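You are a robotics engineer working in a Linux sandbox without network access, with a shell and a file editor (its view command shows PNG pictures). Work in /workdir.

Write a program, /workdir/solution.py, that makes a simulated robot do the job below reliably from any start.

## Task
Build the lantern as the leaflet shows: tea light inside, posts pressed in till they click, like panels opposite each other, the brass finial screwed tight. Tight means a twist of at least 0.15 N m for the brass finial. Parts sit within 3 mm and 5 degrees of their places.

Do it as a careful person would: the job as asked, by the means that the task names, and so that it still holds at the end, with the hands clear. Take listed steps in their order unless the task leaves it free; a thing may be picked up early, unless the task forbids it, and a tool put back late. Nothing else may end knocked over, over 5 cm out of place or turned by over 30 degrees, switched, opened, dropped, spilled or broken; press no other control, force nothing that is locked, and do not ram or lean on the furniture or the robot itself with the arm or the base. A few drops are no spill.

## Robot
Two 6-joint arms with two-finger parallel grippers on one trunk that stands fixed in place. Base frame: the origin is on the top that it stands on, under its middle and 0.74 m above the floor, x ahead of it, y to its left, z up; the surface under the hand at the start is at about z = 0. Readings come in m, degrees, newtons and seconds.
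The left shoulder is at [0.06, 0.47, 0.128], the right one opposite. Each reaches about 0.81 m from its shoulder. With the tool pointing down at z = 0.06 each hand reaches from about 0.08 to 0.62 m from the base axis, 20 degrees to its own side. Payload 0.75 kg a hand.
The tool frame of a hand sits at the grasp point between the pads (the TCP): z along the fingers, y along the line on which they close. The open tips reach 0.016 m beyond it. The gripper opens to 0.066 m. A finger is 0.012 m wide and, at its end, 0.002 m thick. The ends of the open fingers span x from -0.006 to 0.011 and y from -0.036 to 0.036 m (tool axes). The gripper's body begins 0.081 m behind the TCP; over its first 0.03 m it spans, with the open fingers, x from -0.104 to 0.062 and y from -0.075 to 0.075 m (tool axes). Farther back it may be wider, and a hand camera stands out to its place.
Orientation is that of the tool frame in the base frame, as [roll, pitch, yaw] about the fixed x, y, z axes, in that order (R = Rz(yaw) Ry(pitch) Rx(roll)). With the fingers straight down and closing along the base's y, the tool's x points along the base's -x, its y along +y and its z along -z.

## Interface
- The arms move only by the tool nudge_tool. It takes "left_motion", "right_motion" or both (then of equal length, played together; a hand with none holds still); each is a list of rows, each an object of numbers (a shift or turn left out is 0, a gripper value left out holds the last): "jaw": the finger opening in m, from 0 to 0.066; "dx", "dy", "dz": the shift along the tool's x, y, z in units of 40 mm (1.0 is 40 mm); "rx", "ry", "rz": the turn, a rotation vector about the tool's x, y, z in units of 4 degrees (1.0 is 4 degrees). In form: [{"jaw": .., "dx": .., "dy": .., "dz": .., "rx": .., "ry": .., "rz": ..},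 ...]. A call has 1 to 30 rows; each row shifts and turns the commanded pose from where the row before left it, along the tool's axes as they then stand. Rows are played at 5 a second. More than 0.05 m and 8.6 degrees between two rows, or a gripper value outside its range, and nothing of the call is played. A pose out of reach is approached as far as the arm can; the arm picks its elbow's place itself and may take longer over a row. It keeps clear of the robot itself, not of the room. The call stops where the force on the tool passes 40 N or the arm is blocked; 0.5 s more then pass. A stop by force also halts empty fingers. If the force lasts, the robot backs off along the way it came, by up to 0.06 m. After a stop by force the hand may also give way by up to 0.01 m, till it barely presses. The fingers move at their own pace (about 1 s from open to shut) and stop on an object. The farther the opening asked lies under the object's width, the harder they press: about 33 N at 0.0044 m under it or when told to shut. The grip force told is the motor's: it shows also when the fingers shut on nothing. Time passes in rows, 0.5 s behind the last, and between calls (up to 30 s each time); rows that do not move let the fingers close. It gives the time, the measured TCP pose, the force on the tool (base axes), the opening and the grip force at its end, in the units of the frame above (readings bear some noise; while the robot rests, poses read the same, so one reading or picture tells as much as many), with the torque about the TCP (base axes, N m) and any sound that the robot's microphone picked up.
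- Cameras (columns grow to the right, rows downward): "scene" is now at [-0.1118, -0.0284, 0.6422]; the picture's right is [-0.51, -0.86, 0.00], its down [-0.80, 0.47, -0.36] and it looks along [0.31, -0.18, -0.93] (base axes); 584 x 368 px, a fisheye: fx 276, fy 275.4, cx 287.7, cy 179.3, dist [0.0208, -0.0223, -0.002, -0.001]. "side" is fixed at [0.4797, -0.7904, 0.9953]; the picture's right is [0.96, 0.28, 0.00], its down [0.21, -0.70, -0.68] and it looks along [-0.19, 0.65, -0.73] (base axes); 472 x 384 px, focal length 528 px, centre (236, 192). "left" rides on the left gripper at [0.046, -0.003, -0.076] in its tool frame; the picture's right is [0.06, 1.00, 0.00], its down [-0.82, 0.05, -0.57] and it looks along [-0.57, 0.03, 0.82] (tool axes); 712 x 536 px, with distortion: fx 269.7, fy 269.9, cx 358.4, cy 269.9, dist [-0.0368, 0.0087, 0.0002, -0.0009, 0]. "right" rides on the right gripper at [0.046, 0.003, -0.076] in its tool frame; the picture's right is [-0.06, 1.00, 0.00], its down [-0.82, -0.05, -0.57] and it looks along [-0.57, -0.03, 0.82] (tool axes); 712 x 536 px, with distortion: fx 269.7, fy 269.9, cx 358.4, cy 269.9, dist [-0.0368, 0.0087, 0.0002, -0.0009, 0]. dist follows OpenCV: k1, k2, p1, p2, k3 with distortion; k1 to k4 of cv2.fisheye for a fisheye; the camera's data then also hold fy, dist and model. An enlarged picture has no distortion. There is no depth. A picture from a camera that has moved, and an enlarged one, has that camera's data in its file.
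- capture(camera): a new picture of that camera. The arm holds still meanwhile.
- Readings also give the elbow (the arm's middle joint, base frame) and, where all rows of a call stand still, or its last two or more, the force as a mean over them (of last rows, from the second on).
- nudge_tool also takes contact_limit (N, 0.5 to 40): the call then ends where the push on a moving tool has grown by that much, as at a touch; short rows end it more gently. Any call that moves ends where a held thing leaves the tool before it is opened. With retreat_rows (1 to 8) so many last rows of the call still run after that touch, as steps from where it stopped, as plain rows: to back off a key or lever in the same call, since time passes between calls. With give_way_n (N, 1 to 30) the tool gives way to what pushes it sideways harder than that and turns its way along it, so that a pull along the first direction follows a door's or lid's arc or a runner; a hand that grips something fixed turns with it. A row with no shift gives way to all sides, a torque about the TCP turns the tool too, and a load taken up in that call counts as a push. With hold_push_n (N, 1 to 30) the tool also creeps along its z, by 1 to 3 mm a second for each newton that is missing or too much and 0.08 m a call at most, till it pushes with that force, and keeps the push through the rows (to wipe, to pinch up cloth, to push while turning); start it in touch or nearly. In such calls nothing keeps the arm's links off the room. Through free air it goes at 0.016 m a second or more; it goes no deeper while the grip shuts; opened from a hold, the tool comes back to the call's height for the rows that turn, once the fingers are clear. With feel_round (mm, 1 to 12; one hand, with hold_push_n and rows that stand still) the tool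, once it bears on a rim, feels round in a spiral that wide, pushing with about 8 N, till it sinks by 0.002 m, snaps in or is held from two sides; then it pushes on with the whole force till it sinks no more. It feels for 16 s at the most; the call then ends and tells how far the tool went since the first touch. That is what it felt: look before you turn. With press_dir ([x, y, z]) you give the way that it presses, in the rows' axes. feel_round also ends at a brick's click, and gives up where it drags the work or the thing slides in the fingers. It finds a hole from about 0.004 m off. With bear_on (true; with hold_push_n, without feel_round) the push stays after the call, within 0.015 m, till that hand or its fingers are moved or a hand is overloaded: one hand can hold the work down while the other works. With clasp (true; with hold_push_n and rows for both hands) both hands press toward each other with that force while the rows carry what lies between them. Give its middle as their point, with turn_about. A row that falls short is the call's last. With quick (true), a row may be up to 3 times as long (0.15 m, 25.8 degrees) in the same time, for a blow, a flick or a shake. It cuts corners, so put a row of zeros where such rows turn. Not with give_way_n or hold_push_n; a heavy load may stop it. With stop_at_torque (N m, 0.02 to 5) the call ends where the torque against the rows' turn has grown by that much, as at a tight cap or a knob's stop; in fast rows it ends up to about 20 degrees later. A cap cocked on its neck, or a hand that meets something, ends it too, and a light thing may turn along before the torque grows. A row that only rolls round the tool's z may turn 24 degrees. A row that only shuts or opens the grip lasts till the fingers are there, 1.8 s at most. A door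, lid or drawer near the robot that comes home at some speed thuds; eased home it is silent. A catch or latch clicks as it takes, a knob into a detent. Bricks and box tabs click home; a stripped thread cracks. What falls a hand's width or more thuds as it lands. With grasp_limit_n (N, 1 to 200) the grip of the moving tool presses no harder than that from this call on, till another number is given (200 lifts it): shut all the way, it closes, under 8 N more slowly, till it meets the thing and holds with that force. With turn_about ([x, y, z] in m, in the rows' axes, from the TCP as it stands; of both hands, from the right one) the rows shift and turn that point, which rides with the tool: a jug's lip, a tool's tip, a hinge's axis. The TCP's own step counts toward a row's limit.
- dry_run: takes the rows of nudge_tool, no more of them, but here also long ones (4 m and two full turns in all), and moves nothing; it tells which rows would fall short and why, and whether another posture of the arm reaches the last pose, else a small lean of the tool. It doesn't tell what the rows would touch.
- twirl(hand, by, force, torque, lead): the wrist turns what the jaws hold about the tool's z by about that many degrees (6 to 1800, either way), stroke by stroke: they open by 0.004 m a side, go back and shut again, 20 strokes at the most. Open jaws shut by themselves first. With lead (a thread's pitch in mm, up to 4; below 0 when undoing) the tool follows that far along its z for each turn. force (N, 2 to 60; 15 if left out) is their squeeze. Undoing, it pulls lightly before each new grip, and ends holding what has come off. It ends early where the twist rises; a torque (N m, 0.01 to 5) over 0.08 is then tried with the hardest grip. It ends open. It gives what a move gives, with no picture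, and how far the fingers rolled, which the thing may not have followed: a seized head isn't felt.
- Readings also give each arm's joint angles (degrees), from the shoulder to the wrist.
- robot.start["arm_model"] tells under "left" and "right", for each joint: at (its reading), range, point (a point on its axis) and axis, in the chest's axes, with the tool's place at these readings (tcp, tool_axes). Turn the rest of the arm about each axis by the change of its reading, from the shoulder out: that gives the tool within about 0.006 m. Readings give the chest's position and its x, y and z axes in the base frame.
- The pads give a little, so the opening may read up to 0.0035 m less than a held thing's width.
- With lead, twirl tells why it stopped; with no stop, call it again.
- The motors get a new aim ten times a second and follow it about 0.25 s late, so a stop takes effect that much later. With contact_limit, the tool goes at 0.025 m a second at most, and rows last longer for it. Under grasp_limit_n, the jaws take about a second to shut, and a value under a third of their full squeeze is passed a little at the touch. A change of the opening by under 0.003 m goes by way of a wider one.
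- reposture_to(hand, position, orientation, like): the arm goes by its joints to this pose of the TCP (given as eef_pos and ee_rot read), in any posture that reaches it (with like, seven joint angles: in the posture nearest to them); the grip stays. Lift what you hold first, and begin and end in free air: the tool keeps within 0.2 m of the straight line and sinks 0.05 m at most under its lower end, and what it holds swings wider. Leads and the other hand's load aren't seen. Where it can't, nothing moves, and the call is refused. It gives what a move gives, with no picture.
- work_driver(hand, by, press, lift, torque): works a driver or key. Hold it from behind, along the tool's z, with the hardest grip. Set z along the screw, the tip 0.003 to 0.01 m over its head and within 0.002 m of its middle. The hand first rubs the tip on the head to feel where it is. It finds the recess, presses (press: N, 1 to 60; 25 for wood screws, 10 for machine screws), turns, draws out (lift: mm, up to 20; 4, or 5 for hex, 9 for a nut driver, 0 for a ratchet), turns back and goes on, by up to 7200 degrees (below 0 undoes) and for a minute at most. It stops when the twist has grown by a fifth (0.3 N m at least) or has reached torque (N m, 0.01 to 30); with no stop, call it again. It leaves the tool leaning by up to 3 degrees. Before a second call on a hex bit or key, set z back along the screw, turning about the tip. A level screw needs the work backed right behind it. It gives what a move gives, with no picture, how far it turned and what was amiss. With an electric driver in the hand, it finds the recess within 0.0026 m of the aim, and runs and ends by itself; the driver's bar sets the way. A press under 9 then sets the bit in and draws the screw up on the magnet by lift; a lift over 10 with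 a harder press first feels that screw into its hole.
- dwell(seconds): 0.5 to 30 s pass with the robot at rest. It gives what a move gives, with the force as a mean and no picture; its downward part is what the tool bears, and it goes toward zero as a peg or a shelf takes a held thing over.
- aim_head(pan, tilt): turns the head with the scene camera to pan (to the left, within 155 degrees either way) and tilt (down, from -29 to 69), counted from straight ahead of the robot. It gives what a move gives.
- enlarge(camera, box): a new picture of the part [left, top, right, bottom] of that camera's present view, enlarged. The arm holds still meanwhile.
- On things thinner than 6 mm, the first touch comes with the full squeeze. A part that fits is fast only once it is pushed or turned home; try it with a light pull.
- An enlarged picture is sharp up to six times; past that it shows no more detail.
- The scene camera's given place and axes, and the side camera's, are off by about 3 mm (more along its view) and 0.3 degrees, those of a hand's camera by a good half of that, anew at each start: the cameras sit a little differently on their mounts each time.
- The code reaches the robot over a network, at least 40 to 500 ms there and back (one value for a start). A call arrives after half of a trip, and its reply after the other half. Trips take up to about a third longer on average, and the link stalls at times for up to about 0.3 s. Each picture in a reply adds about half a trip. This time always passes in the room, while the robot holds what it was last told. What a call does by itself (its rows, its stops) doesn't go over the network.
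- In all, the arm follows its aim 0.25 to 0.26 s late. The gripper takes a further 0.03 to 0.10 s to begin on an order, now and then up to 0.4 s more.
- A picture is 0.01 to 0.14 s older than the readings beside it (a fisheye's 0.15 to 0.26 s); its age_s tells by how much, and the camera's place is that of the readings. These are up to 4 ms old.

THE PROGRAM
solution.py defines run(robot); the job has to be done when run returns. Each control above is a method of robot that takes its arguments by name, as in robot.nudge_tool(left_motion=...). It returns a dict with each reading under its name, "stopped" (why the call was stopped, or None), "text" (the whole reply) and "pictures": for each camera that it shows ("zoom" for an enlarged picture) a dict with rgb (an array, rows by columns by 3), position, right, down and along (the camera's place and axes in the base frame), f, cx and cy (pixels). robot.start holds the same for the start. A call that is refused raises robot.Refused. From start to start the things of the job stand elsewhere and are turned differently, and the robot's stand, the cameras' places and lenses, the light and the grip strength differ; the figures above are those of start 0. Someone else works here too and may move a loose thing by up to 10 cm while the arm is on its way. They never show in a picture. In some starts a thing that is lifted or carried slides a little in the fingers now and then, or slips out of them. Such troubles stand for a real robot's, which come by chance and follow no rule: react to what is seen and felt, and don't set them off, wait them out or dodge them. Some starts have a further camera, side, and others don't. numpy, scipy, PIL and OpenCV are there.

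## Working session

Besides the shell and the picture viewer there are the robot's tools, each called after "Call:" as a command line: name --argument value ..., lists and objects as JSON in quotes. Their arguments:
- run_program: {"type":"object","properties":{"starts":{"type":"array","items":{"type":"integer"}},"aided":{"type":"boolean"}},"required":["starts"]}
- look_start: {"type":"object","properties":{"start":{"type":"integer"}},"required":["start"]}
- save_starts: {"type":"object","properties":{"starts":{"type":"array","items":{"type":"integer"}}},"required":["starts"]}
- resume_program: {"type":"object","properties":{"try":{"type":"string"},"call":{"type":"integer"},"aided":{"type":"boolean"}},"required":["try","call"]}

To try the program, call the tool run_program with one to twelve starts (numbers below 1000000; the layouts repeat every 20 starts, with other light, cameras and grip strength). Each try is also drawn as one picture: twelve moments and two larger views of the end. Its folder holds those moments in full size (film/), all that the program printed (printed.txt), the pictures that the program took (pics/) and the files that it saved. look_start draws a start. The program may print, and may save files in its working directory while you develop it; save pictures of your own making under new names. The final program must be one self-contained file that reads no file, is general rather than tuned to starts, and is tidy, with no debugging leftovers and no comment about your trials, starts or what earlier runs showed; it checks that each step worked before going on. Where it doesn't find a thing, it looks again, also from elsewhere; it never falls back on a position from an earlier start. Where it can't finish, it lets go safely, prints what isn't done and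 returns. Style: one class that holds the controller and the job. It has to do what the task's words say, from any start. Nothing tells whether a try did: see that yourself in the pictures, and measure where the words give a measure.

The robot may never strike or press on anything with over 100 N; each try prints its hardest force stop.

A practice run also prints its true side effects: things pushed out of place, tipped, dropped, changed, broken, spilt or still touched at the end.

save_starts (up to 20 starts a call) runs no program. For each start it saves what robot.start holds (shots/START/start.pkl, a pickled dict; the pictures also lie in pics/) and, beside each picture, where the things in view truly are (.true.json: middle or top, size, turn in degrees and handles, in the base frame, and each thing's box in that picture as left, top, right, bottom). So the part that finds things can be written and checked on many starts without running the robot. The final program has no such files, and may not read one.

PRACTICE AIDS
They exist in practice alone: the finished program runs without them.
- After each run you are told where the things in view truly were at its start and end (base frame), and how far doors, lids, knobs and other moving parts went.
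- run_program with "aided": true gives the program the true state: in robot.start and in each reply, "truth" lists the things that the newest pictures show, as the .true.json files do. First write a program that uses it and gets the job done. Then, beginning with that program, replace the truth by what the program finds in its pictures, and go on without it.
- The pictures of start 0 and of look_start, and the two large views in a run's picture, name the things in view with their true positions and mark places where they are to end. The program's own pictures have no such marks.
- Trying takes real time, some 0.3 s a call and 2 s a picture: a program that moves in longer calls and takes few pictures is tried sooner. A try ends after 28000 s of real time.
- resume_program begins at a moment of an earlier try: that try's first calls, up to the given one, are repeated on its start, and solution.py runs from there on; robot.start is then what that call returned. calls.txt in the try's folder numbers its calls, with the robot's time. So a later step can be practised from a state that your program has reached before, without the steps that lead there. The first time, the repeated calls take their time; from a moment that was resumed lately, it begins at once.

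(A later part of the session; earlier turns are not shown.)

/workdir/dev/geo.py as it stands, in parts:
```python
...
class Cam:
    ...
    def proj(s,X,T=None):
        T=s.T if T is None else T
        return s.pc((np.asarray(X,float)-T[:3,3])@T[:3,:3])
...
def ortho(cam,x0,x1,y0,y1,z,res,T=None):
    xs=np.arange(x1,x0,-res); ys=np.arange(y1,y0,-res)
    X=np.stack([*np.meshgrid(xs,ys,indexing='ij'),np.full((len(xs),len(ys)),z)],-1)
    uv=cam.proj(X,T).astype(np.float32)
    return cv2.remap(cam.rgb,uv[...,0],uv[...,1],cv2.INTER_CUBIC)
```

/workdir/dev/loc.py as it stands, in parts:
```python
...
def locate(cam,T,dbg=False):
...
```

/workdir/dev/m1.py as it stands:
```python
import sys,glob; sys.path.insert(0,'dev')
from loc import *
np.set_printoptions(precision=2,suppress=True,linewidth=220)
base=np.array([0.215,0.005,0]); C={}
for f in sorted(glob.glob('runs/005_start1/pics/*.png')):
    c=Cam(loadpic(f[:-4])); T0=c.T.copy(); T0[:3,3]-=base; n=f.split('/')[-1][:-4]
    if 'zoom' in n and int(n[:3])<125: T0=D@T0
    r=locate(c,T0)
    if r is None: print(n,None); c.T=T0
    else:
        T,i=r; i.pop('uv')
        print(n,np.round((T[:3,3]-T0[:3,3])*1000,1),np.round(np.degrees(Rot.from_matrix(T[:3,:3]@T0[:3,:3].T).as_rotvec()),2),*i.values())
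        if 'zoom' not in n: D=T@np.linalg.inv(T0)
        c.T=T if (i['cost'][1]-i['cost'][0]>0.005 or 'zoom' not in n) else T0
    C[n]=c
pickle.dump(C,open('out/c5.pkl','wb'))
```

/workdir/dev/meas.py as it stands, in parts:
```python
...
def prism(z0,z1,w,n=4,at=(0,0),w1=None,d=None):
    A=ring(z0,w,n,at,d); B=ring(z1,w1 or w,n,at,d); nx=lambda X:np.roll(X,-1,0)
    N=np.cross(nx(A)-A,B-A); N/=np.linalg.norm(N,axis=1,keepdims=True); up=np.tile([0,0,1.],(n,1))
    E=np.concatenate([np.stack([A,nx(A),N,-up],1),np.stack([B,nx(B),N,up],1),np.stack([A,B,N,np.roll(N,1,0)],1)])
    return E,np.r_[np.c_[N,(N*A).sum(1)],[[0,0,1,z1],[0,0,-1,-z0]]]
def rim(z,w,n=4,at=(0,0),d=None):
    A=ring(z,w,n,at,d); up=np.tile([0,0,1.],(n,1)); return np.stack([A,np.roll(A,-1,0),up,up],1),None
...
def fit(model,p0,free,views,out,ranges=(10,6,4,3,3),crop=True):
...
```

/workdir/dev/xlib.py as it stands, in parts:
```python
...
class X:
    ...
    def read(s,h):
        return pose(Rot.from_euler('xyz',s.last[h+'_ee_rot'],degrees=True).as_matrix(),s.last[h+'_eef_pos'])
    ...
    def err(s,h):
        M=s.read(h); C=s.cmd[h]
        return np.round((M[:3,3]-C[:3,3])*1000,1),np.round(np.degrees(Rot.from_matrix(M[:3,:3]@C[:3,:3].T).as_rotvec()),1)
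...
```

View /workdir/out/a.png

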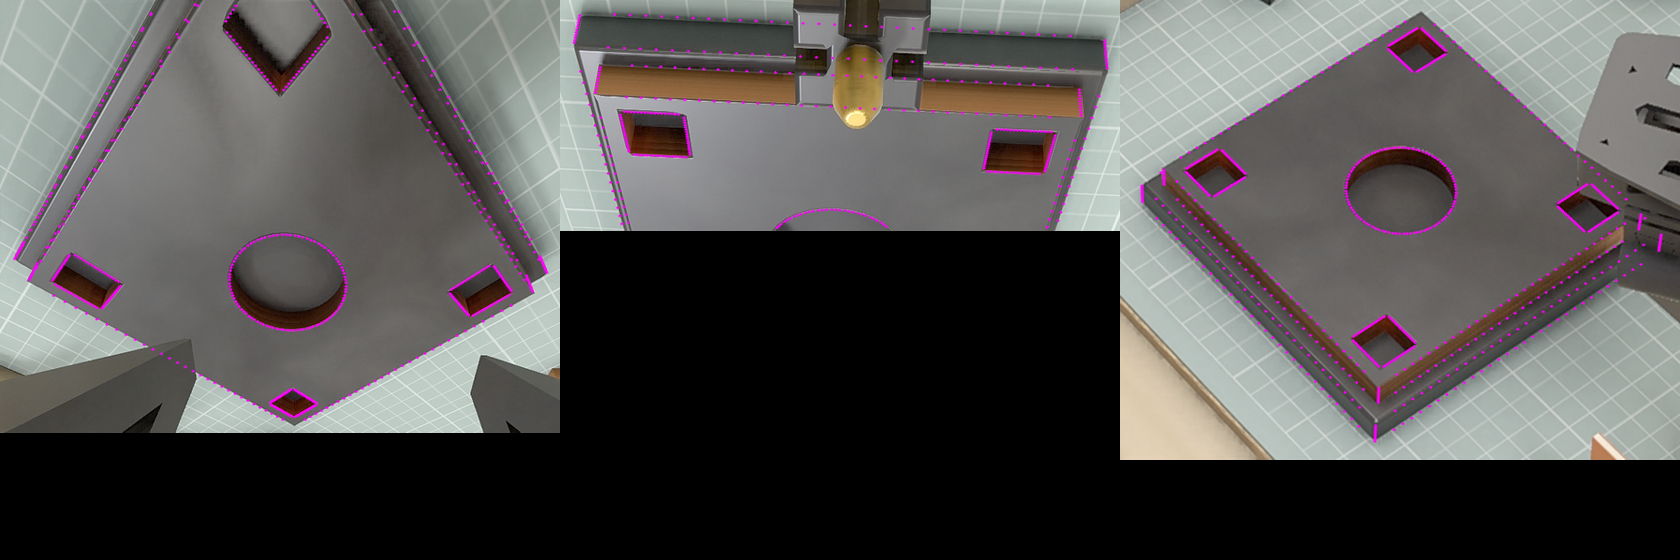

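View /workdir/out/b.png

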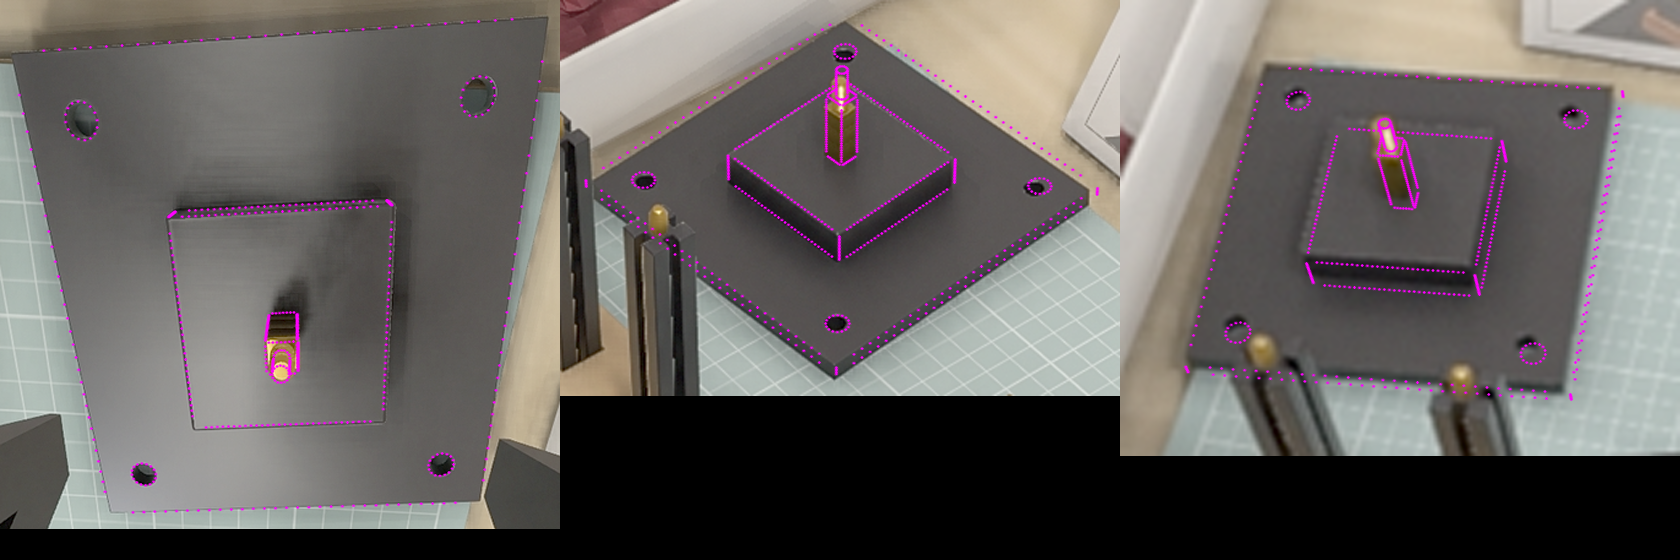

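```bash
cd /workdir; python3 - <<'E'
import re
s=open('dev/m1.py').read()
s=s.replace("T,i=r; i.pop('uv')","T,i=r; i.pop('uv')\n        if 'zoom' in n and int(n[:3])<125: T[:3,3]-=i['sh']")
s=s.replace("c.T=T if (i['cost'][1]-i['cost'][0]>0.005 or 'zoom' not in n) else T0","c.T=T if n[:3]!='107' else T0")
open('dev/m1.py','w').write(s)
E
python3 dev/m1.py >/dev/null
cat > dev/m4.py <<'E'
from meas import *
Q=[(1,1),(1,-1),(-1,1),(-1,-1)]
def roof(p): return [prism(0,p['h1'],p['w1']),prism(p['h1'],p['h2'],p['w2']),prism(p['h2'],p['h3'],p['w3']),prism(p['h3'],p['h4'],p['w4'],16)]+[rim(p['h1'],p['s'],16,(a*p['c'],b*p['c'])) for a,b in Q]
fit(roof,dict(x=132,y=240,yaw=5,h1=8,w1=124,h2=20,w2=56,h3=45,w3=8,h4=57,w4=6,s=7.5,c=48),['x','y','yaw','h1','w1','h2','w2','h3','w3','w4','s','c'],['092_zoom','129_zoom'],'out/a.png',ranges=(5,4,3,3))
def fin(p): return [prism(0,p['h1'],p['w1'],12),prism(p['h1'],p['h2'],p['w2'],12),prism(p['h2'],p['h3'],p['w3'],16),prism(p['h3'],p['h4'],p['w3'],16,w1=p['w4'])]
fit(fin,dict(x=95,y=105,yaw=3,h1=14,w1=23.2,h2=21,w2=14,h3=28,w3=8,h4=36,w4=2),['x','y','yaw','h1','w1','h2','w2','h3','w3','w4'],['100_zoom','130_zoom'],'out/b.png',ranges=(20,14,10,6,4,3))
def tea(p): return [prism(0,p['h1'],p['w1'],32),rim(p['h1'],p['w2'],32)]
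fit(tea,dict(x=95,y=-117,yaw=3,h1=20,w1=38,w2=32),['x','y','h1','w1','w2'],['115_zoom','127_zoom'],'out/c.png',ranges=(14,10,6,4,3))
def st(p): return [prism(0,p['h1'],p['w1']),rim(p['h1'],p['s'])]
fit(st,dict(x=169,y=48,yaw=-44,h1=12,w1=42,s=9),['x','y','yaw','h1','w1','s'],['107_zoom','130_zoom'],'out/d.png',ranges=(14,10,6,4,3))
fit(st,dict(x=40,y=132,yaw=15,h1=12,w1=28,s=9),['x','y','yaw','h1','w1','s'],['085_zoom','130_zoom'],'out/e.png',ranges=(14,10,6,4,3))
E
python3 dev/m4.py; python3 -c "
import cv2,numpy as np
I=[cv2.imread(f'out/{c}.png') for c in 'abcd']; W=max(i.shape[1] for i in I)
I=[np.pad(i,((0,0),(0,W-i.shape[1]),(0,0))) for i in I]
cv2.imwrite('out/m.png',cv2.resize(np.vstack([np.hstack(I[:2]),np.hstack(I[2:])]),None,fx=0.75,fy=0.75,interpolation=cv2.INTER_AREA))"
```

```text
{'x': 132.65, 'y': 240.93, 'yaw': 5.43, 'h1': 8.23, 'w1': 124.16, 'h2': 22.09, 'w2': 55.43, 'h3': 44.86, 'w3': 7.45, 'w4': 5.77, 's': 7.59, 'c': 48.12}
{'x': 95.6, 'y': 105.53, 'yaw': 6.78, 'h1': 14.67, 'w1': 22.88, 'h2': 21.91, 'w2': 15.17, 'h3': 27.38, 'w3': 8.97, 'w4': 1.01}
{'x': 95.43, 'y': -116.97, 'h1': 23.6, 'w1': 37.88, 'w2': 30.13}
{'x': 169.97, 'y': 48.06, 'yaw': -44.21, 'h1': 11.22, 'w1': 41.13, 's': 10.24}
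{'x': 40.33, 'y': 132.76, 'yaw': 15.17, 'h1': 12.27, 'w1': 27.67, 's': 8.78}
```

View /workdir/out/m.png

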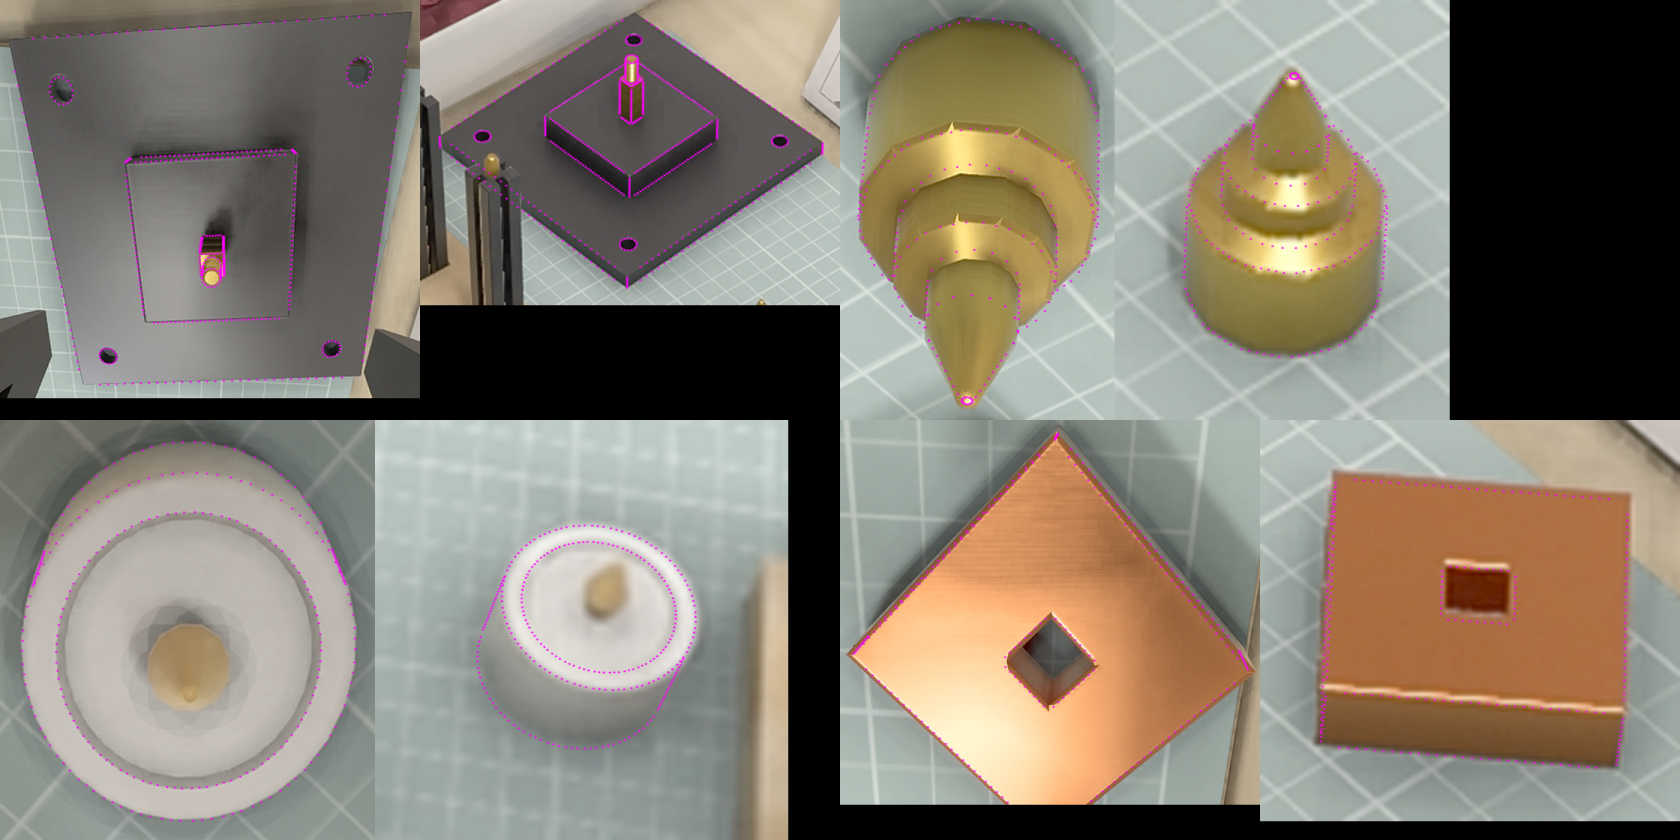

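```bash
cd /workdir; cat > dev/m5.py <<'E'
from meas import *
import glob
def post(p):
    w=(p['w']-p['g'])/2; c=p['w']/2-w/2
    return [prism(0,p['h1'],w,4,(a*c,b*c)) for a,b in [(1,1),(1,-1),(-1,1),(-1,-1)]]+[prism(0,p['h1']-0.2,p['core']),prism(p['h1'],p['h2'],p['pin'],16),prism(p['h2'],124,p['pin'],16,w1=p['tip'])]
fit(post,dict(x=5,y=170,yaw=0,h1=114,w=16,g=4.4,core=7.4,h2=120,pin=6,tip=2.5),['x','y','yaw','h1','w','g','core','h2','pin','tip'],['085_zoom','131_zoom','078_zoom'],'out/a.png',ranges=(12,8,5,4,3))
# finger profile: mean hand picture over starts, projected on the inner face plane
for h in ('left',):
    acc=[]
    for s in range(20):
        st=pickle.load(open(f'shots/{s}/start.pkl','rb')); c=Cam(st['pictures'][h])
        T=np.eye(4); T[:3,:3]=Rot.from_euler('xyz',st[h+'_ee_rot'],degrees=True).as_matrix(); T[:3,3]=st[h+'_eef_pos']; c.T=np.linalg.inv(T)@c.T
        if s==0: print(np.round(c.T*1000,1))
        xs=np.arange(0.04,-0.04,-0.0002); zs=np.arange(-0.08,0.03,0.0002); row=[]
        for y in (-0.033,0.033):
            X=np.stack(np.broadcast_arrays(xs[None],y,zs[:,None]),-1); uv=c.proj(X).astype(np.float32); row.append(cv2.remap(c.rgb,uv[...,0],uv[...,1],cv2.INTER_LINEAR))
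        acc.append(np.hstack(row))
    im=(255*(np.mean(acc,0)/255)**0.5).astype(np.uint8)
    for k in range(0,800,50): im[::5,k]=(255,0,0) if k%400==200 else (0,0,255)
    for k in range(0,550,50): im[k,::5]=(255,0,0) if k==400 else (0,0,255)
    cv2.imwrite('out/b.png',np.hstack([im,cv2.resize((255*(c.rgb/255)**0.5).astype(np.uint8),(730,550))])[...,::-1])
E
python3 dev/m5.py; ls runs/007_start9/pics
```

```text
{'x': 4.78, 'y': 170.67, 'yaw': -0.63, 'h1': 116.46, 'w': 16.06, 'g': 3.85, 'core': 6.83, 'h2': 120.52, 'pin': 6.43, 'tip': 1.38}
[[  59.5 -818.1 -572.    46.8]
 [ 998.2   48.2   34.9   -2.4]
 [  -1.  -573.1  819.5  -75.9]
 [   0.     0.     0.  1000. ]]
000_left.json
000_left.png
000_right.json
000_right.png
000_scene.json
000_scene.png
000_side.json
000_side.png
066_left.json
066_left.png
067_zoom.json
067_zoom.png
070_left.json
070_left.png
071_zoom.json
071_zoom.png
075_zoom.json
075_zoom.png
076_zoom.json
076_zoom.png
```

View /workdir/out/a.png

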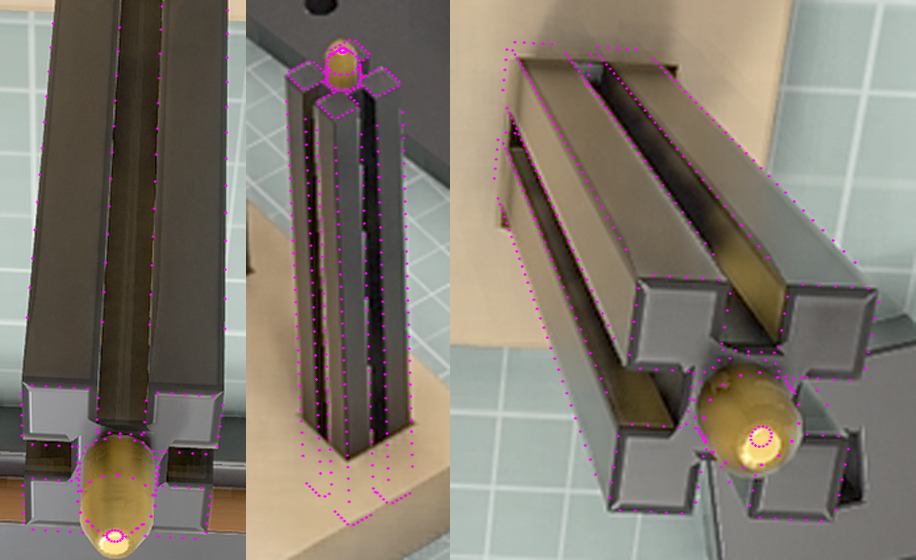

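View /workdir/out/b.png

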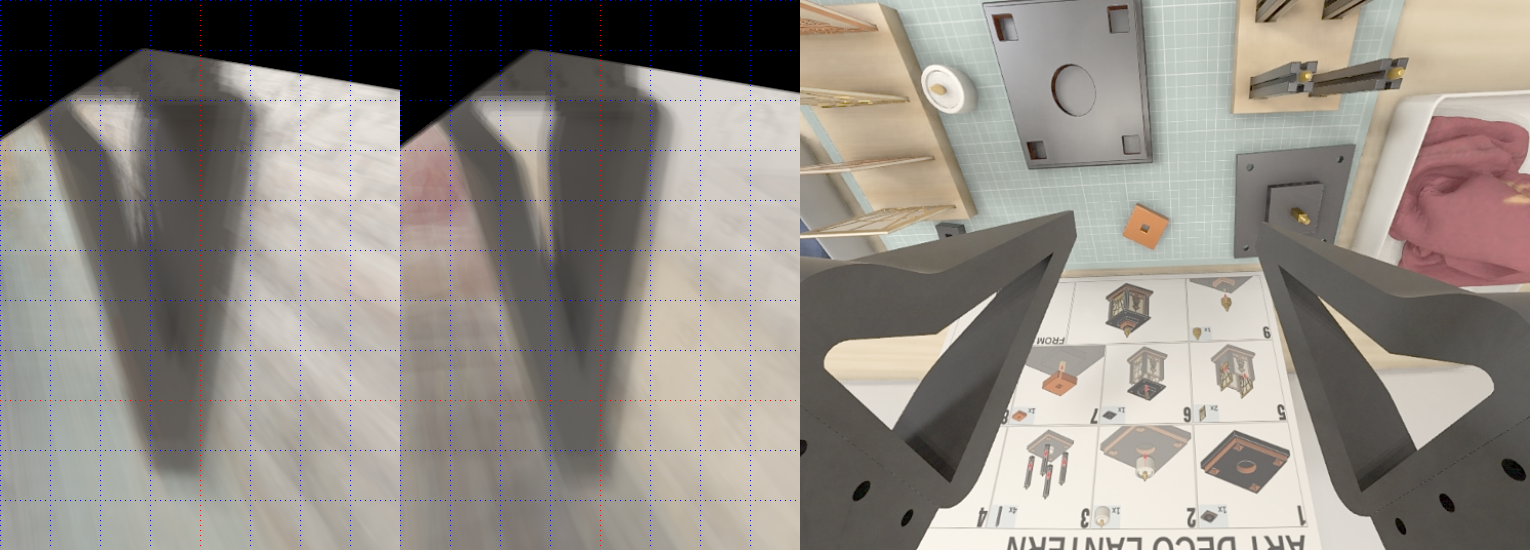

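```bash
cd /workdir; cat > dev/m6.py <<'E'
import sys; sys.path.insert(0,'dev')
from loc import *
L=pickle.load(open('runs/007_start9/log.pkl','rb')); base=np.array([0.265,0.055,0]); ims=[]
caps=[l for l in L if l['name']=='capture']
for l,plane in zip(caps,('xz','yz')):
    c=Cam(l['r']['pictures']['left']); T0=c.T.copy(); T0[:3,3]-=base; c.T=locate(c,T0)[0]; s=l['state']
    T=np.eye(4); T[:3,:3]=Rot.from_euler('xyz',s['right_ee_rot'],degrees=True).as_matrix(); T[:3,3]=s['right_eef_pos']-base; c.T=np.linalg.inv(T)@c.T; print(c.T[:3,3],s['right_width'])
    a=np.arange(0.12,-0.12,-0.0003); zs=np.arange(-0.15,0.03,0.0003)
    X=np.stack(np.broadcast_arrays(a[None],0.033*np.sign(c.T[1,3]),zs[:,None]) if plane=='xz' else np.broadcast_arrays(0.015*np.sign(c.T[0,3]),a[None],zs[:,None]),-1)
    uv=c.proj(X).astype(np.float32); im=cv2.remap(c.rgb,uv[...,0],uv[...,1],cv2.INTER_CUBIC); im=(255*(im/255)**0.5).astype(np.uint8)
    for k in range(0,24): im[::6,int(k*100/3)]=(255,0,0) if k==12 else (0,0,255)
    for k in range(0,18): im[int(k*100/3),::6]=(255,0,0) if k==15 else (0,0,255)
    ims.append(im)
cv2.imwrite('out/a.png',np.hstack(ims)[...,::-1])
E
python3 dev/m6.py
```

```text
[ 0.00469945  0.30928862 -0.04541919] 0.0662
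[-0.30847709  0.01002589 -0.04393834] 0.0194
```

View /workdir/out/a.png

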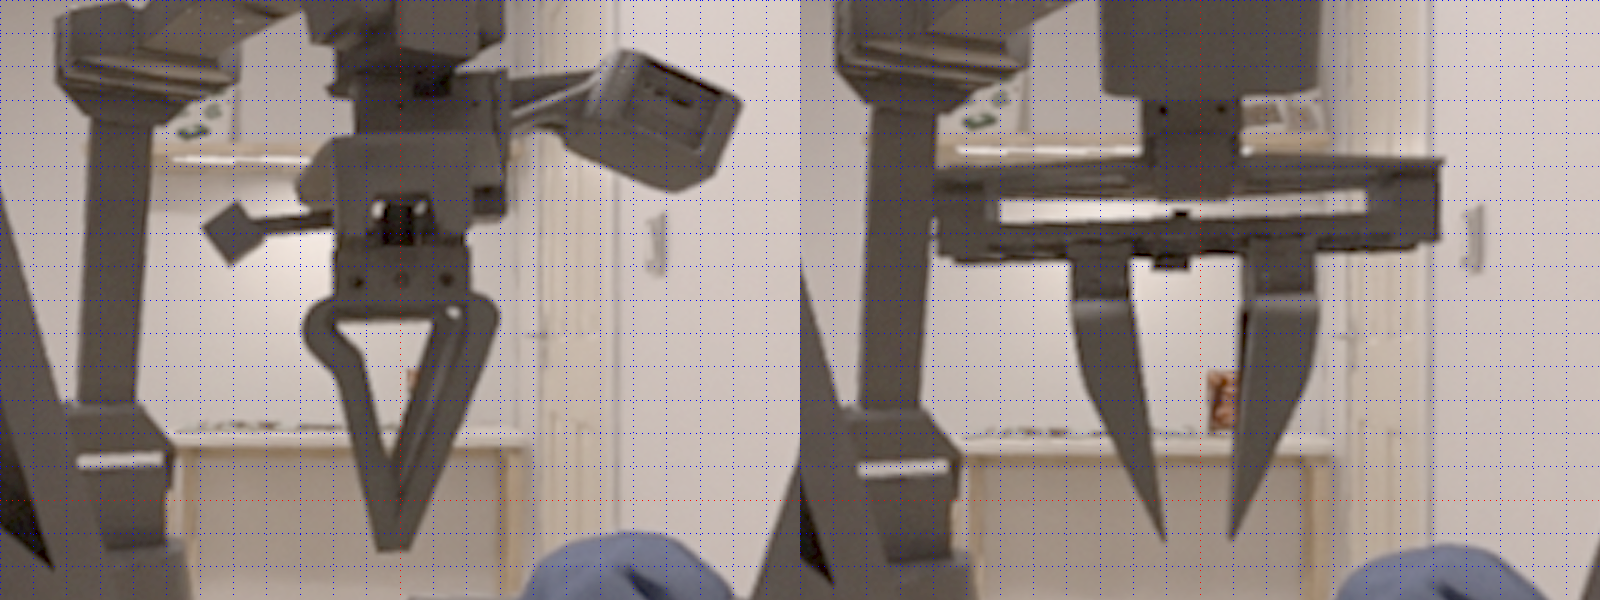

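View /workdir/runs/007_start9/pics/067_zoom.png

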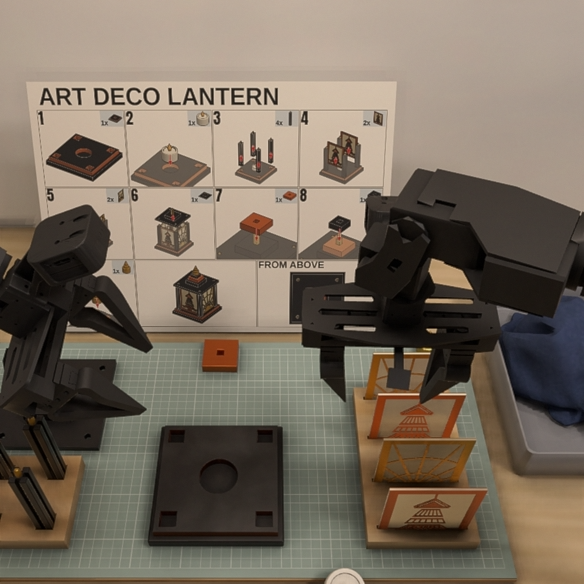

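```bash
cd /workdir; cat > dev/m7.py <<'E'
import sys; sys.path.insert(0,'dev')
from loc import *
np.set_printoptions(precision=1,suppress=True,linewidth=220)
ims=[]
for s in range(20):
    st=pickle.load(open(f'shots/{s}/start.pkl','rb')); tr={t['name']:t for t in json.load(open(f'shots/{s}/pics/000_scene.true.json'))['things']}
    h='left'; c=Cam(st['pictures'][h]); T=np.eye(4); T[:3,:3]=Rot.from_euler('xyz',st[h+'_ee_rot'],degrees=True).as_matrix(); T[:3,3]=st[h+'_eef_pos']
    b=np.array(tr['lantern base']['centre']); lf=tr.get('lantern leaflet')
    print(s,(np.linalg.inv(T)@c.T)[:3,3]*1000,st['pictures']['scene']['position'],st['head pan, tilt'],lf and ((np.array(lf['centre'])-b)*1000,lf['yaw']),[n for n in tr if not any(w in n for w in('lantern','post','panel','step','finial','tea'))])
    c=Cam(st['pictures']['scene']); im=ortho(c,b[0]-0.3,b[0]+0.36,b[1]-0.6,b[1]+0.6,0.05,0.003)
    for y in(0.315,-0.315): im[::3,int((0.6-y)/0.003)]=(255,0,255)
    im[120,::3]=(255,0,255); ims.append(im)
cv2.imwrite('out/a.png',np.vstack([np.hstack(ims[i:i+4]) for i in range(0,20,4)])[...,::-1])
E
python3 dev/m7.py
```

```text
0 [ 46.8  -2.4 -75.9] [-0.1 -0.   0.6] [-30.6, 68.8] (array([314.,   9., 113.]), -90.0) []
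1 [ 46.1  -2.6 -75.9] [-0.1 -0.   0.7] [-0.9, 54.7] (array([315.,  13., 113.]), -90.0) []
2 [ 46.3  -3.1 -76. ] [-0.1 -0.   0.6] [-4.1, 68.8] None ['blue t-shirt']
3 [ 46.5  -3.  -75.7] [-0.1 -0.   0.6] [-12.8, 65.8] (array([310.,   0., 113.]), -90.0) []
4 [ 46.4  -2.6 -75.9] [-0.1 -0.   0.7] [-17.6, 53.4] (array([310.,   0., 113.]), -90.0) []
5 [ 46.2  -3.1 -75.8] [-0.1  0.   0.7] [17.0, 41.0] (array([310.,   0., 113.]), -90.0) []
6 [ 46.1  -3.2 -75.9] [-0.1  0.   0.7] [1.1, 44.0] (array([310.,   0., 113.]), -90.0) []
7 [ 46.7  -3.  -76. ] [-0.1  0.   0.7] [26.8, 60.1] (array([310.,   0., 113.]), -90.0) []
8 [ 46.2  -2.4 -75.8] [-0.1  0.   0.6] [23.3, 68.8] (array([310.,   0., 113.]), -90.0) []
9 [ 46.1  -2.6 -76. ] [-0.1  0.   0.7] [3.0, 44.6] (array([316.,  13., 113.]), -90.0) []
10 [ 46.   -2.9 -75.9] [-0.1  0.   0.7] [26.7, 55.9] (array([310.,   0., 113.]), -90.0) []
11 [ 46.8  -2.4 -75.9] [-0.1  0.   0.6] [7.5, 63.7] None ['blue t-shirt']
12 [ 46.5  -2.4 -75.7] [-0.1  0.   0.7] [22.1, 46.1] (array([314.,  22., 113.]), -91.0) []
13 [ 46.1  -2.6 -75.9] [-0.1 -0.   0.6] [-19.8, 64.5] (array([310.,   0., 113.]), -90.0) []
14 [ 45.9  -3.  -75.9] [-0.1 -0.   0.7] [-9.7, 52.7] None ['blue t-shirt']
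15 [ 46.3  -2.9 -75.7] [-0.1 -0.   0.7] [-3.0, 46.7] None ['red t-shirt']
16 [ 46.2  -2.9 -75.9] [-0.1  0.   0.6] [22.2, 68.8] None ['red t-shirt']
17 [ 46.6  -2.3 -75.6] [-0.1  0.   0.6] [11.7, 68.8] (array([310.,   0., 113.]), -90.0) []
18 [ 46.5  -3.5 -75.7] [-0.1  0.   0.7] [22.1, 53.0] (array([316.,  10., 113.]), -90.0) []
19 [ 46.7  -3.3 -75.6] [-0.1 -0.   0.6] [-13.2, 68.8] (array([310.,   0., 113.]), -90.0) []
```

View /workdir/out/a.png

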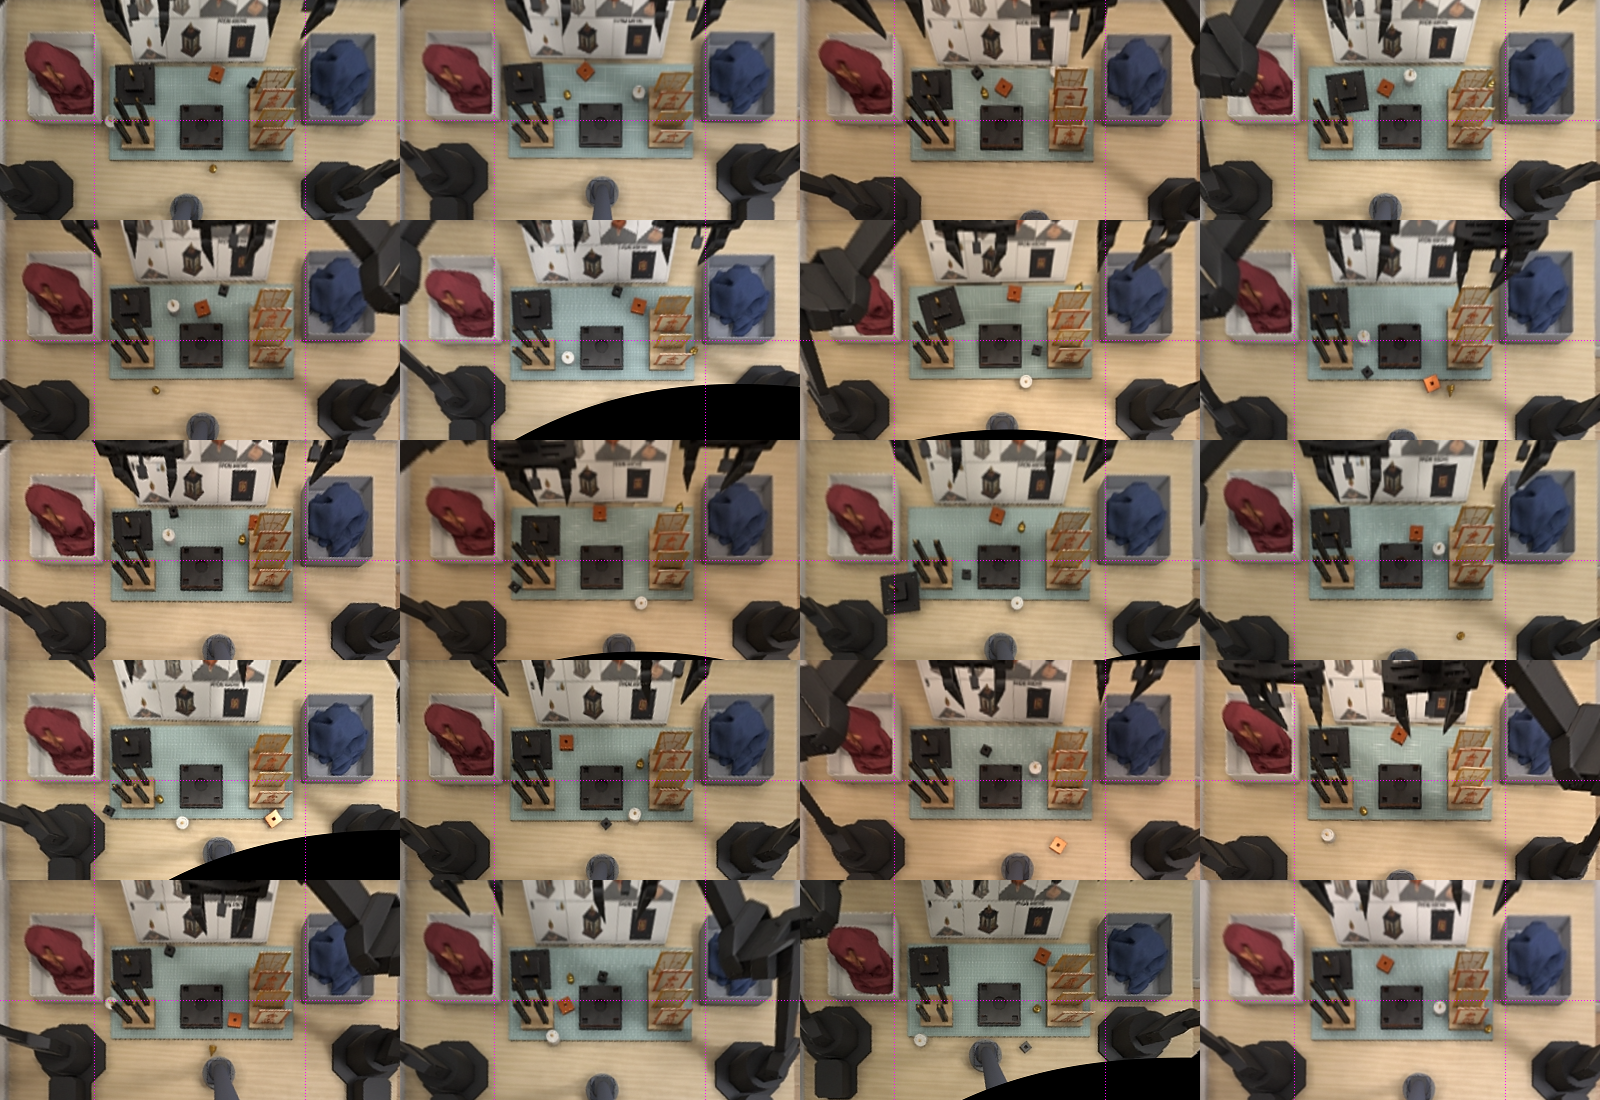

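```bash
mkdir -p /workdir/src; cd /workdir; cat > src/a_geom.py <<'E'
"""Builds the art deco lantern of the leaflet with two arms.

All places are kept in the board's frame: its origin lies on the table under the middle of the
lantern, its axes run along the grid that is printed on the mat.  That grid tells where each camera
truly is, and so also how the arms' readings err.  Parts are found by fitting the edges of their
known shapes to the pictures.  Lengths are in metres and angles in degrees, unless said otherwise.
"""
from types import SimpleNamespace

import cv2
import numpy as np
from scipy.spatial.transform import Rotation

MM = 0.001
DEG = np.pi / 180
UP = np.array([0.0, 0.0, 1.0])
HANDS = ("left", "right")
CORNERS = ((1, -1), (-1, -1), (1, 1), (-1, 1))


# ---------------------------------------------------------------------------- poses

def pose(at=(0, 0, 0), turn=(0, 0, 0)):
    """The pose with this origin, turned by this rotation vector."""
    result = np.eye(4)
    result[:3, :3] = cv2.Rodrigues(np.array(turn, float) * DEG)[0]
    result[:3, 3] = at
    return result


def inverse(frame):
    result = np.eye(4)
    result[:3, :3] = frame[:3, :3].T
    result[:3, 3] = -frame[:3, 3] @ frame[:3, :3]
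    return result


def carry(frame, points):
    """Points given in a frame, in the axes in which the frame is given."""
    return np.asarray(points) @ frame[:3, :3].T + frame[:3, 3]


def gap(start, end):
    """Shift and turn (radians) from one pose to another, along the outer axes."""
    turn = Rotation.from_matrix(end[:3, :3] @ start[:3, :3].T).as_rotvec()
    return np.r_[end[:3, 3] - start[:3, 3], turn]


def moved(frame, step):
    """The pose after a step as gap() gives it."""
    result = pose(turn=np.asarray(step[3:]) / DEG) @ frame
    result[:3, 3] = frame[:3, 3] + step[:3]
    return result


def raised(frame, height):
    return pose(UP * height) @ frame


def yaw_of(frame):
    return np.arctan2(frame[1, 0] - frame[0, 1], frame[0, 0] + frame[1, 1]) / DEG


def lean_of(frame):
    return np.arccos(np.clip(frame[2, 2], -1, 1)) / DEG


def unit(vectors):
    return vectors / (np.linalg.norm(vectors, axis=-1, keepdims=True) + 1e-12)


# ---------------------------------------------------------------------------- shapes, drawn in mm

def ring(z, width, sides=4, at=(0, 0), depth=None):
    angles = (np.arange(sides) + 0.5) * 2 * np.pi / sides
    radius = 0.5 / np.cos(np.pi / sides)
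    return np.c_[at[0] + width * radius * np.cos(angles),
                 at[1] + (depth or width) * radius * np.sin(angles), np.full(sides, z)] * MM


def loft(low, high):
    """The convex solid between two rings.  Its edges hold both ends and both faces' normals."""
    def ahead(points):
        return np.roll(points, -1, 0)
    sides = unit(np.cross(ahead(low) - low, high - low))
    top = np.tile(unit(np.cross(high[1] - high[0], high[2] - high[1])), (len(low), 1))
    normals = np.r_[sides, top[:1], -top[:1]]
    corners = np.r_[low, high]
    edges = np.r_[np.stack([low, ahead(low), sides, -top], 1), np.stack([high, ahead(high), sides, top], 1),
                  np.stack([low, high, sides, np.roll(sides, 1, 0)], 1)]
    return SimpleNamespace(corners=corners, edges=edges,
                           planes=np.c_[normals, -(corners @ normals.T).max(0)])


def prism(low, high, width, sides=4, at=(0, 0), top=None):
    return loft(ring(low, width, sides, at), ring(high, top or width, sides, at))


def block(xs, ys, zs):
    return loft(*[ring(z, xs[1] - xs[0], 4, (np.mean(xs), np.mean(ys)), ys[1] - ys[0]) for z in zs])


def marks(points, normal=UP, closed=True):
    """Lines that show on a face, such as the rim of a hole."""
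    normals = np.tile(normal, (len(points), 1))
    return np.stack([points, np.roll(points, -1, 0), normals, normals], 1)[:None if closed else -1]


def along_edges(edges, spacing):
    """Evenly spread points on edges, and the edge of each."""
    counts = np.maximum(np.linalg.norm(edges[:, 1] - edges[:, 0], axis=1) / spacing, 1).astype(int)
    shares = np.concatenate([(np.arange(count) + 0.5) / count for count in counts])
    edges = np.repeat(edges, counts, 0)
    return edges[:, 0] + shares[:, None] * (edges[:, 1] - edges[:, 0]), edges


def shape(solids, lines=(), spacing=2, **facts):
    """A thing made of convex solids: points on its edges for the cameras, and a skin for clearances."""
    outline = np.concatenate([solid.edges for solid in solids])
    points, edges = along_edges(np.concatenate([outline, *lines]), spacing * MM)
    corners = np.concatenate([solid.corners for solid in solids])
    skin = np.r_[corners, along_edges(outline, 0.011)[0]]
    skin = skin[np.unique(np.round(skin / 0.004), axis=0, return_index=True)[1]]
    return SimpleNamespace(solids=solids, points=points, tangents=unit(edges[:, 1] - edges[:, 0]),
                           faces=edges[:, 2:], corners=corners, skin=skin, **facts)


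def placed(solids, frame):
    back = inverse(frame)
    return [SimpleNamespace(corners=carry(frame, solid.corners), planes=solid.planes @ back) for solid in solids]


def distances(points, solids):
    """How far each point lies outside each solid (below zero inside it)."""
    planes = np.concatenate([solid.planes for solid in solids])
    starts = np.cumsum([0] + [len(solid.planes) for solid in solids[:-1]])
    return np.maximum.reduceat(points @ planes[:, :3].T + planes[:, 3], starts, 1)


def in_sight(points, eye, solids):
    """Which points no solid hides from the eye."""
    if not solids or not len(points):
        return np.ones(len(points), bool)
    planes = np.concatenate([solid.planes for solid in solids])
    starts = np.cumsum([0] + [len(solid.planes) for solid in solids[:-1]])
    here = points @ planes[:, :3].T + planes[:, 3] + 0.15 * MM
    slope = planes[:, :3] @ eye + planes[:, 3] - here
    cross = -here / np.where(abs(slope) < 1e-9, 1e-9, slope)
    enter = np.maximum.reduceat(np.where(slope < 0, np.maximum(cross, 0), 0), starts, 1)
    leave = np.minimum.reduceat(np.where(slope < 0, 1, np.minimum(cross, 1)), starts, 1)
    return (enter >= leave).all(1)


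def groove_lines():
    lines = []
    for yaw in (0, 90, 180, 270):
        side = pose(turn=(0, 0, yaw))
        lines += [marks(carry(side, np.array([[8, y, 0], [8, y, 116]]) * MM), side[:3, 0], False) for y in (-2, 2)]
    return lines


def finger(opening, side):
    """The two solids of one finger in the tool's frame."""
    inner = opening / MM / 2
    rings = [ring(z, width, 4, (x, side * (inner + near + thick / 2)), thick) for z, width, x, near, thick in
             ((-75, 60, 0, 6, 24), (-35, 41, 0, 3, 22), (16, 12, 2, 0, 3))]
    return [loft(rings[0], rings[1]), loft(rings[1], rings[2])]


# ---------------------------------------------------------------------------- the kit and the robot

MAT = 9 * MM
PITCH = np.array([0.00998, 0.01])
GRID_START = np.array([0.0001, 0.005])
SOCKET = 48
SOCKETS = [(x * SOCKET, y * SOCKET) for x, y in CORNERS]

# width: between the fingers; turns: how many ways round it looks the same; grip: height of the pads on it
SHAPES = {
    "base": shape([prism(0, 11.7, 135.6), prism(11.7, 22.2, 124)],
                  [marks(ring(22.2, 40.2, 24))] + [marks(ring(22.2, 16.8, 4, at)) for at in SOCKETS], 3),
    "tea light": shape([prism(0, 23.8, 37.7, 24), prism(23.8, 40, 9, 8, top=3)], [marks(ring(23.8, 30, 24))],
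                       width=0.038, turns=24, grip=0.020),
    "post": shape([prism(0, 116, 16), prism(116, 121, 6.2, 12), prism(121, 124, 6.2, 12, top=2.5)], groove_lines(), 3,
                  width=0.016, turns=4, grip=0.055),
    "panel": shape([block((-43.5, 43.5), (-1.5, 1.5), (0, 104))], spacing=3, width=0.003, turns=2, grip=0.088),
    "roof": shape([prism(0, 8.1, 124), prism(8.1, 22, 55.6), prism(22, 45, 7.7), prism(45, 57, 5.8, 12)],
                  [marks(ring(8.1, 7.5, 12, at)) for at in SOCKETS], 3, width=0.056, turns=4, grip=0.018),
    "copper step": shape([prism(0, 12, 41.7)], [marks(ring(12, 9))], width=0.042, turns=4, grip=0.009),
    "black step": shape([prism(0, 12, 27.8)], [marks(ring(12, 9))], 1.5, width=0.028, turns=4, grip=0.009),
    "finial": shape([prism(0, 14.5, 23, 12), prism(14.5, 21.5, 15, 12), prism(21.5, 27.5, 8.8, 12),
                     prism(27.5, 36, 8.8, 12, top=1.5)], width=0.023, turns=12, grip=0.010),
}

BOARD = block((-100, 200), (-295, 295), (0, 9))
HOLDER = block((-72, 27), (149, 246), (9, 29))
RACK = block((-72, 114), (-259, -151), (9, 29))
TABLE = block((-900, 900), (-900, 900), (-50, 0))
SURROUNDINGS = [loft(ring(0, 215, 4, (318, 8), 450), ring(270, 110, 4, (370, 8), 450))] + [
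    block((-12, 280), sorted((side * near, side * 560)), (0, top))
    for side in (1, -1) for near, top in ((312, 60), (335, 125))]

PAD = np.array([0.002, 0.0, 0.009])
LENS = block((40, 61), (-9, 9), (-90, -70))
PALM = [block((-32, 31), (-77, 77), (-104, -74)), block((-33, 28), (-26, 26), (-215, -104)),
        block((-104, -33), (-28, 28), (-136, -92))]
MAST = [prism(0, 30, 124, 8), prism(30, 600, 70, 8)]
PEDESTAL = prism(0, 170, 190, 8)
E
cat > dev/k5.py <<'E'
import pickle,numpy as np
np.set_printoptions(precision=2,suppress=True,linewidth=220)
from scipy.spatial.transform import Rotation as Rot
L=pickle.load(open('runs/004_start1/log.pkl','rb'))
def mount(s,p,h):
    R=Rot.from_euler('xyz',s[h+'_ee_rot'],degrees=True).as_matrix()
    return np.r_[R.T@(p['position']-s[h+'_eef_pos'])*1000,Rot.from_matrix(R.T@np.array([p['right'],p['down'],p['along']]).T).as_euler('xyz',degrees=True)]
for h in('left','right'):
    print(h,mount(L[0]['r'],L[0]['r']['pictures'][h],h))
    M=np.array([mount(l['state'],l['r']['pictures'][h],h) for l in L if l['name']=='capture' and h in l['r']['pictures']]); print(M.mean(0),M.std(0))
    A=[]
    for s in range(20):
        st=pickle.load(open(f'shots/{s}/start.pkl','rb')); A.append(mount(st,st['pictures'][h],h))
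    print(np.mean(A,0),np.std(A,0))
E
python3 dev/k5.py
```

```text
left [ 46.14  -2.61 -75.92 -35.06   0.04  86.69]
[ 46.58  -2.42 -75.71 -35.09   0.    86.64] [0.29 0.14 0.22 0.03 0.04 0.03]
[ 46.37  -2.81 -75.85 -35.09   0.01  86.58] [0.27 0.34 0.12 0.06 0.07 0.06]
right [ 47.13   2.75 -75.4  -35.12  -0.02  93.53]
[ 46.61   3.26 -75.34 -35.09  -0.    93.49] [0.43 0.24 0.23 0.04 0.04 0.03]
[ 46.47   2.9  -75.5  -35.09  -0.    93.43] [0.42 0.37 0.13 0.05 0.06 0.06]
```

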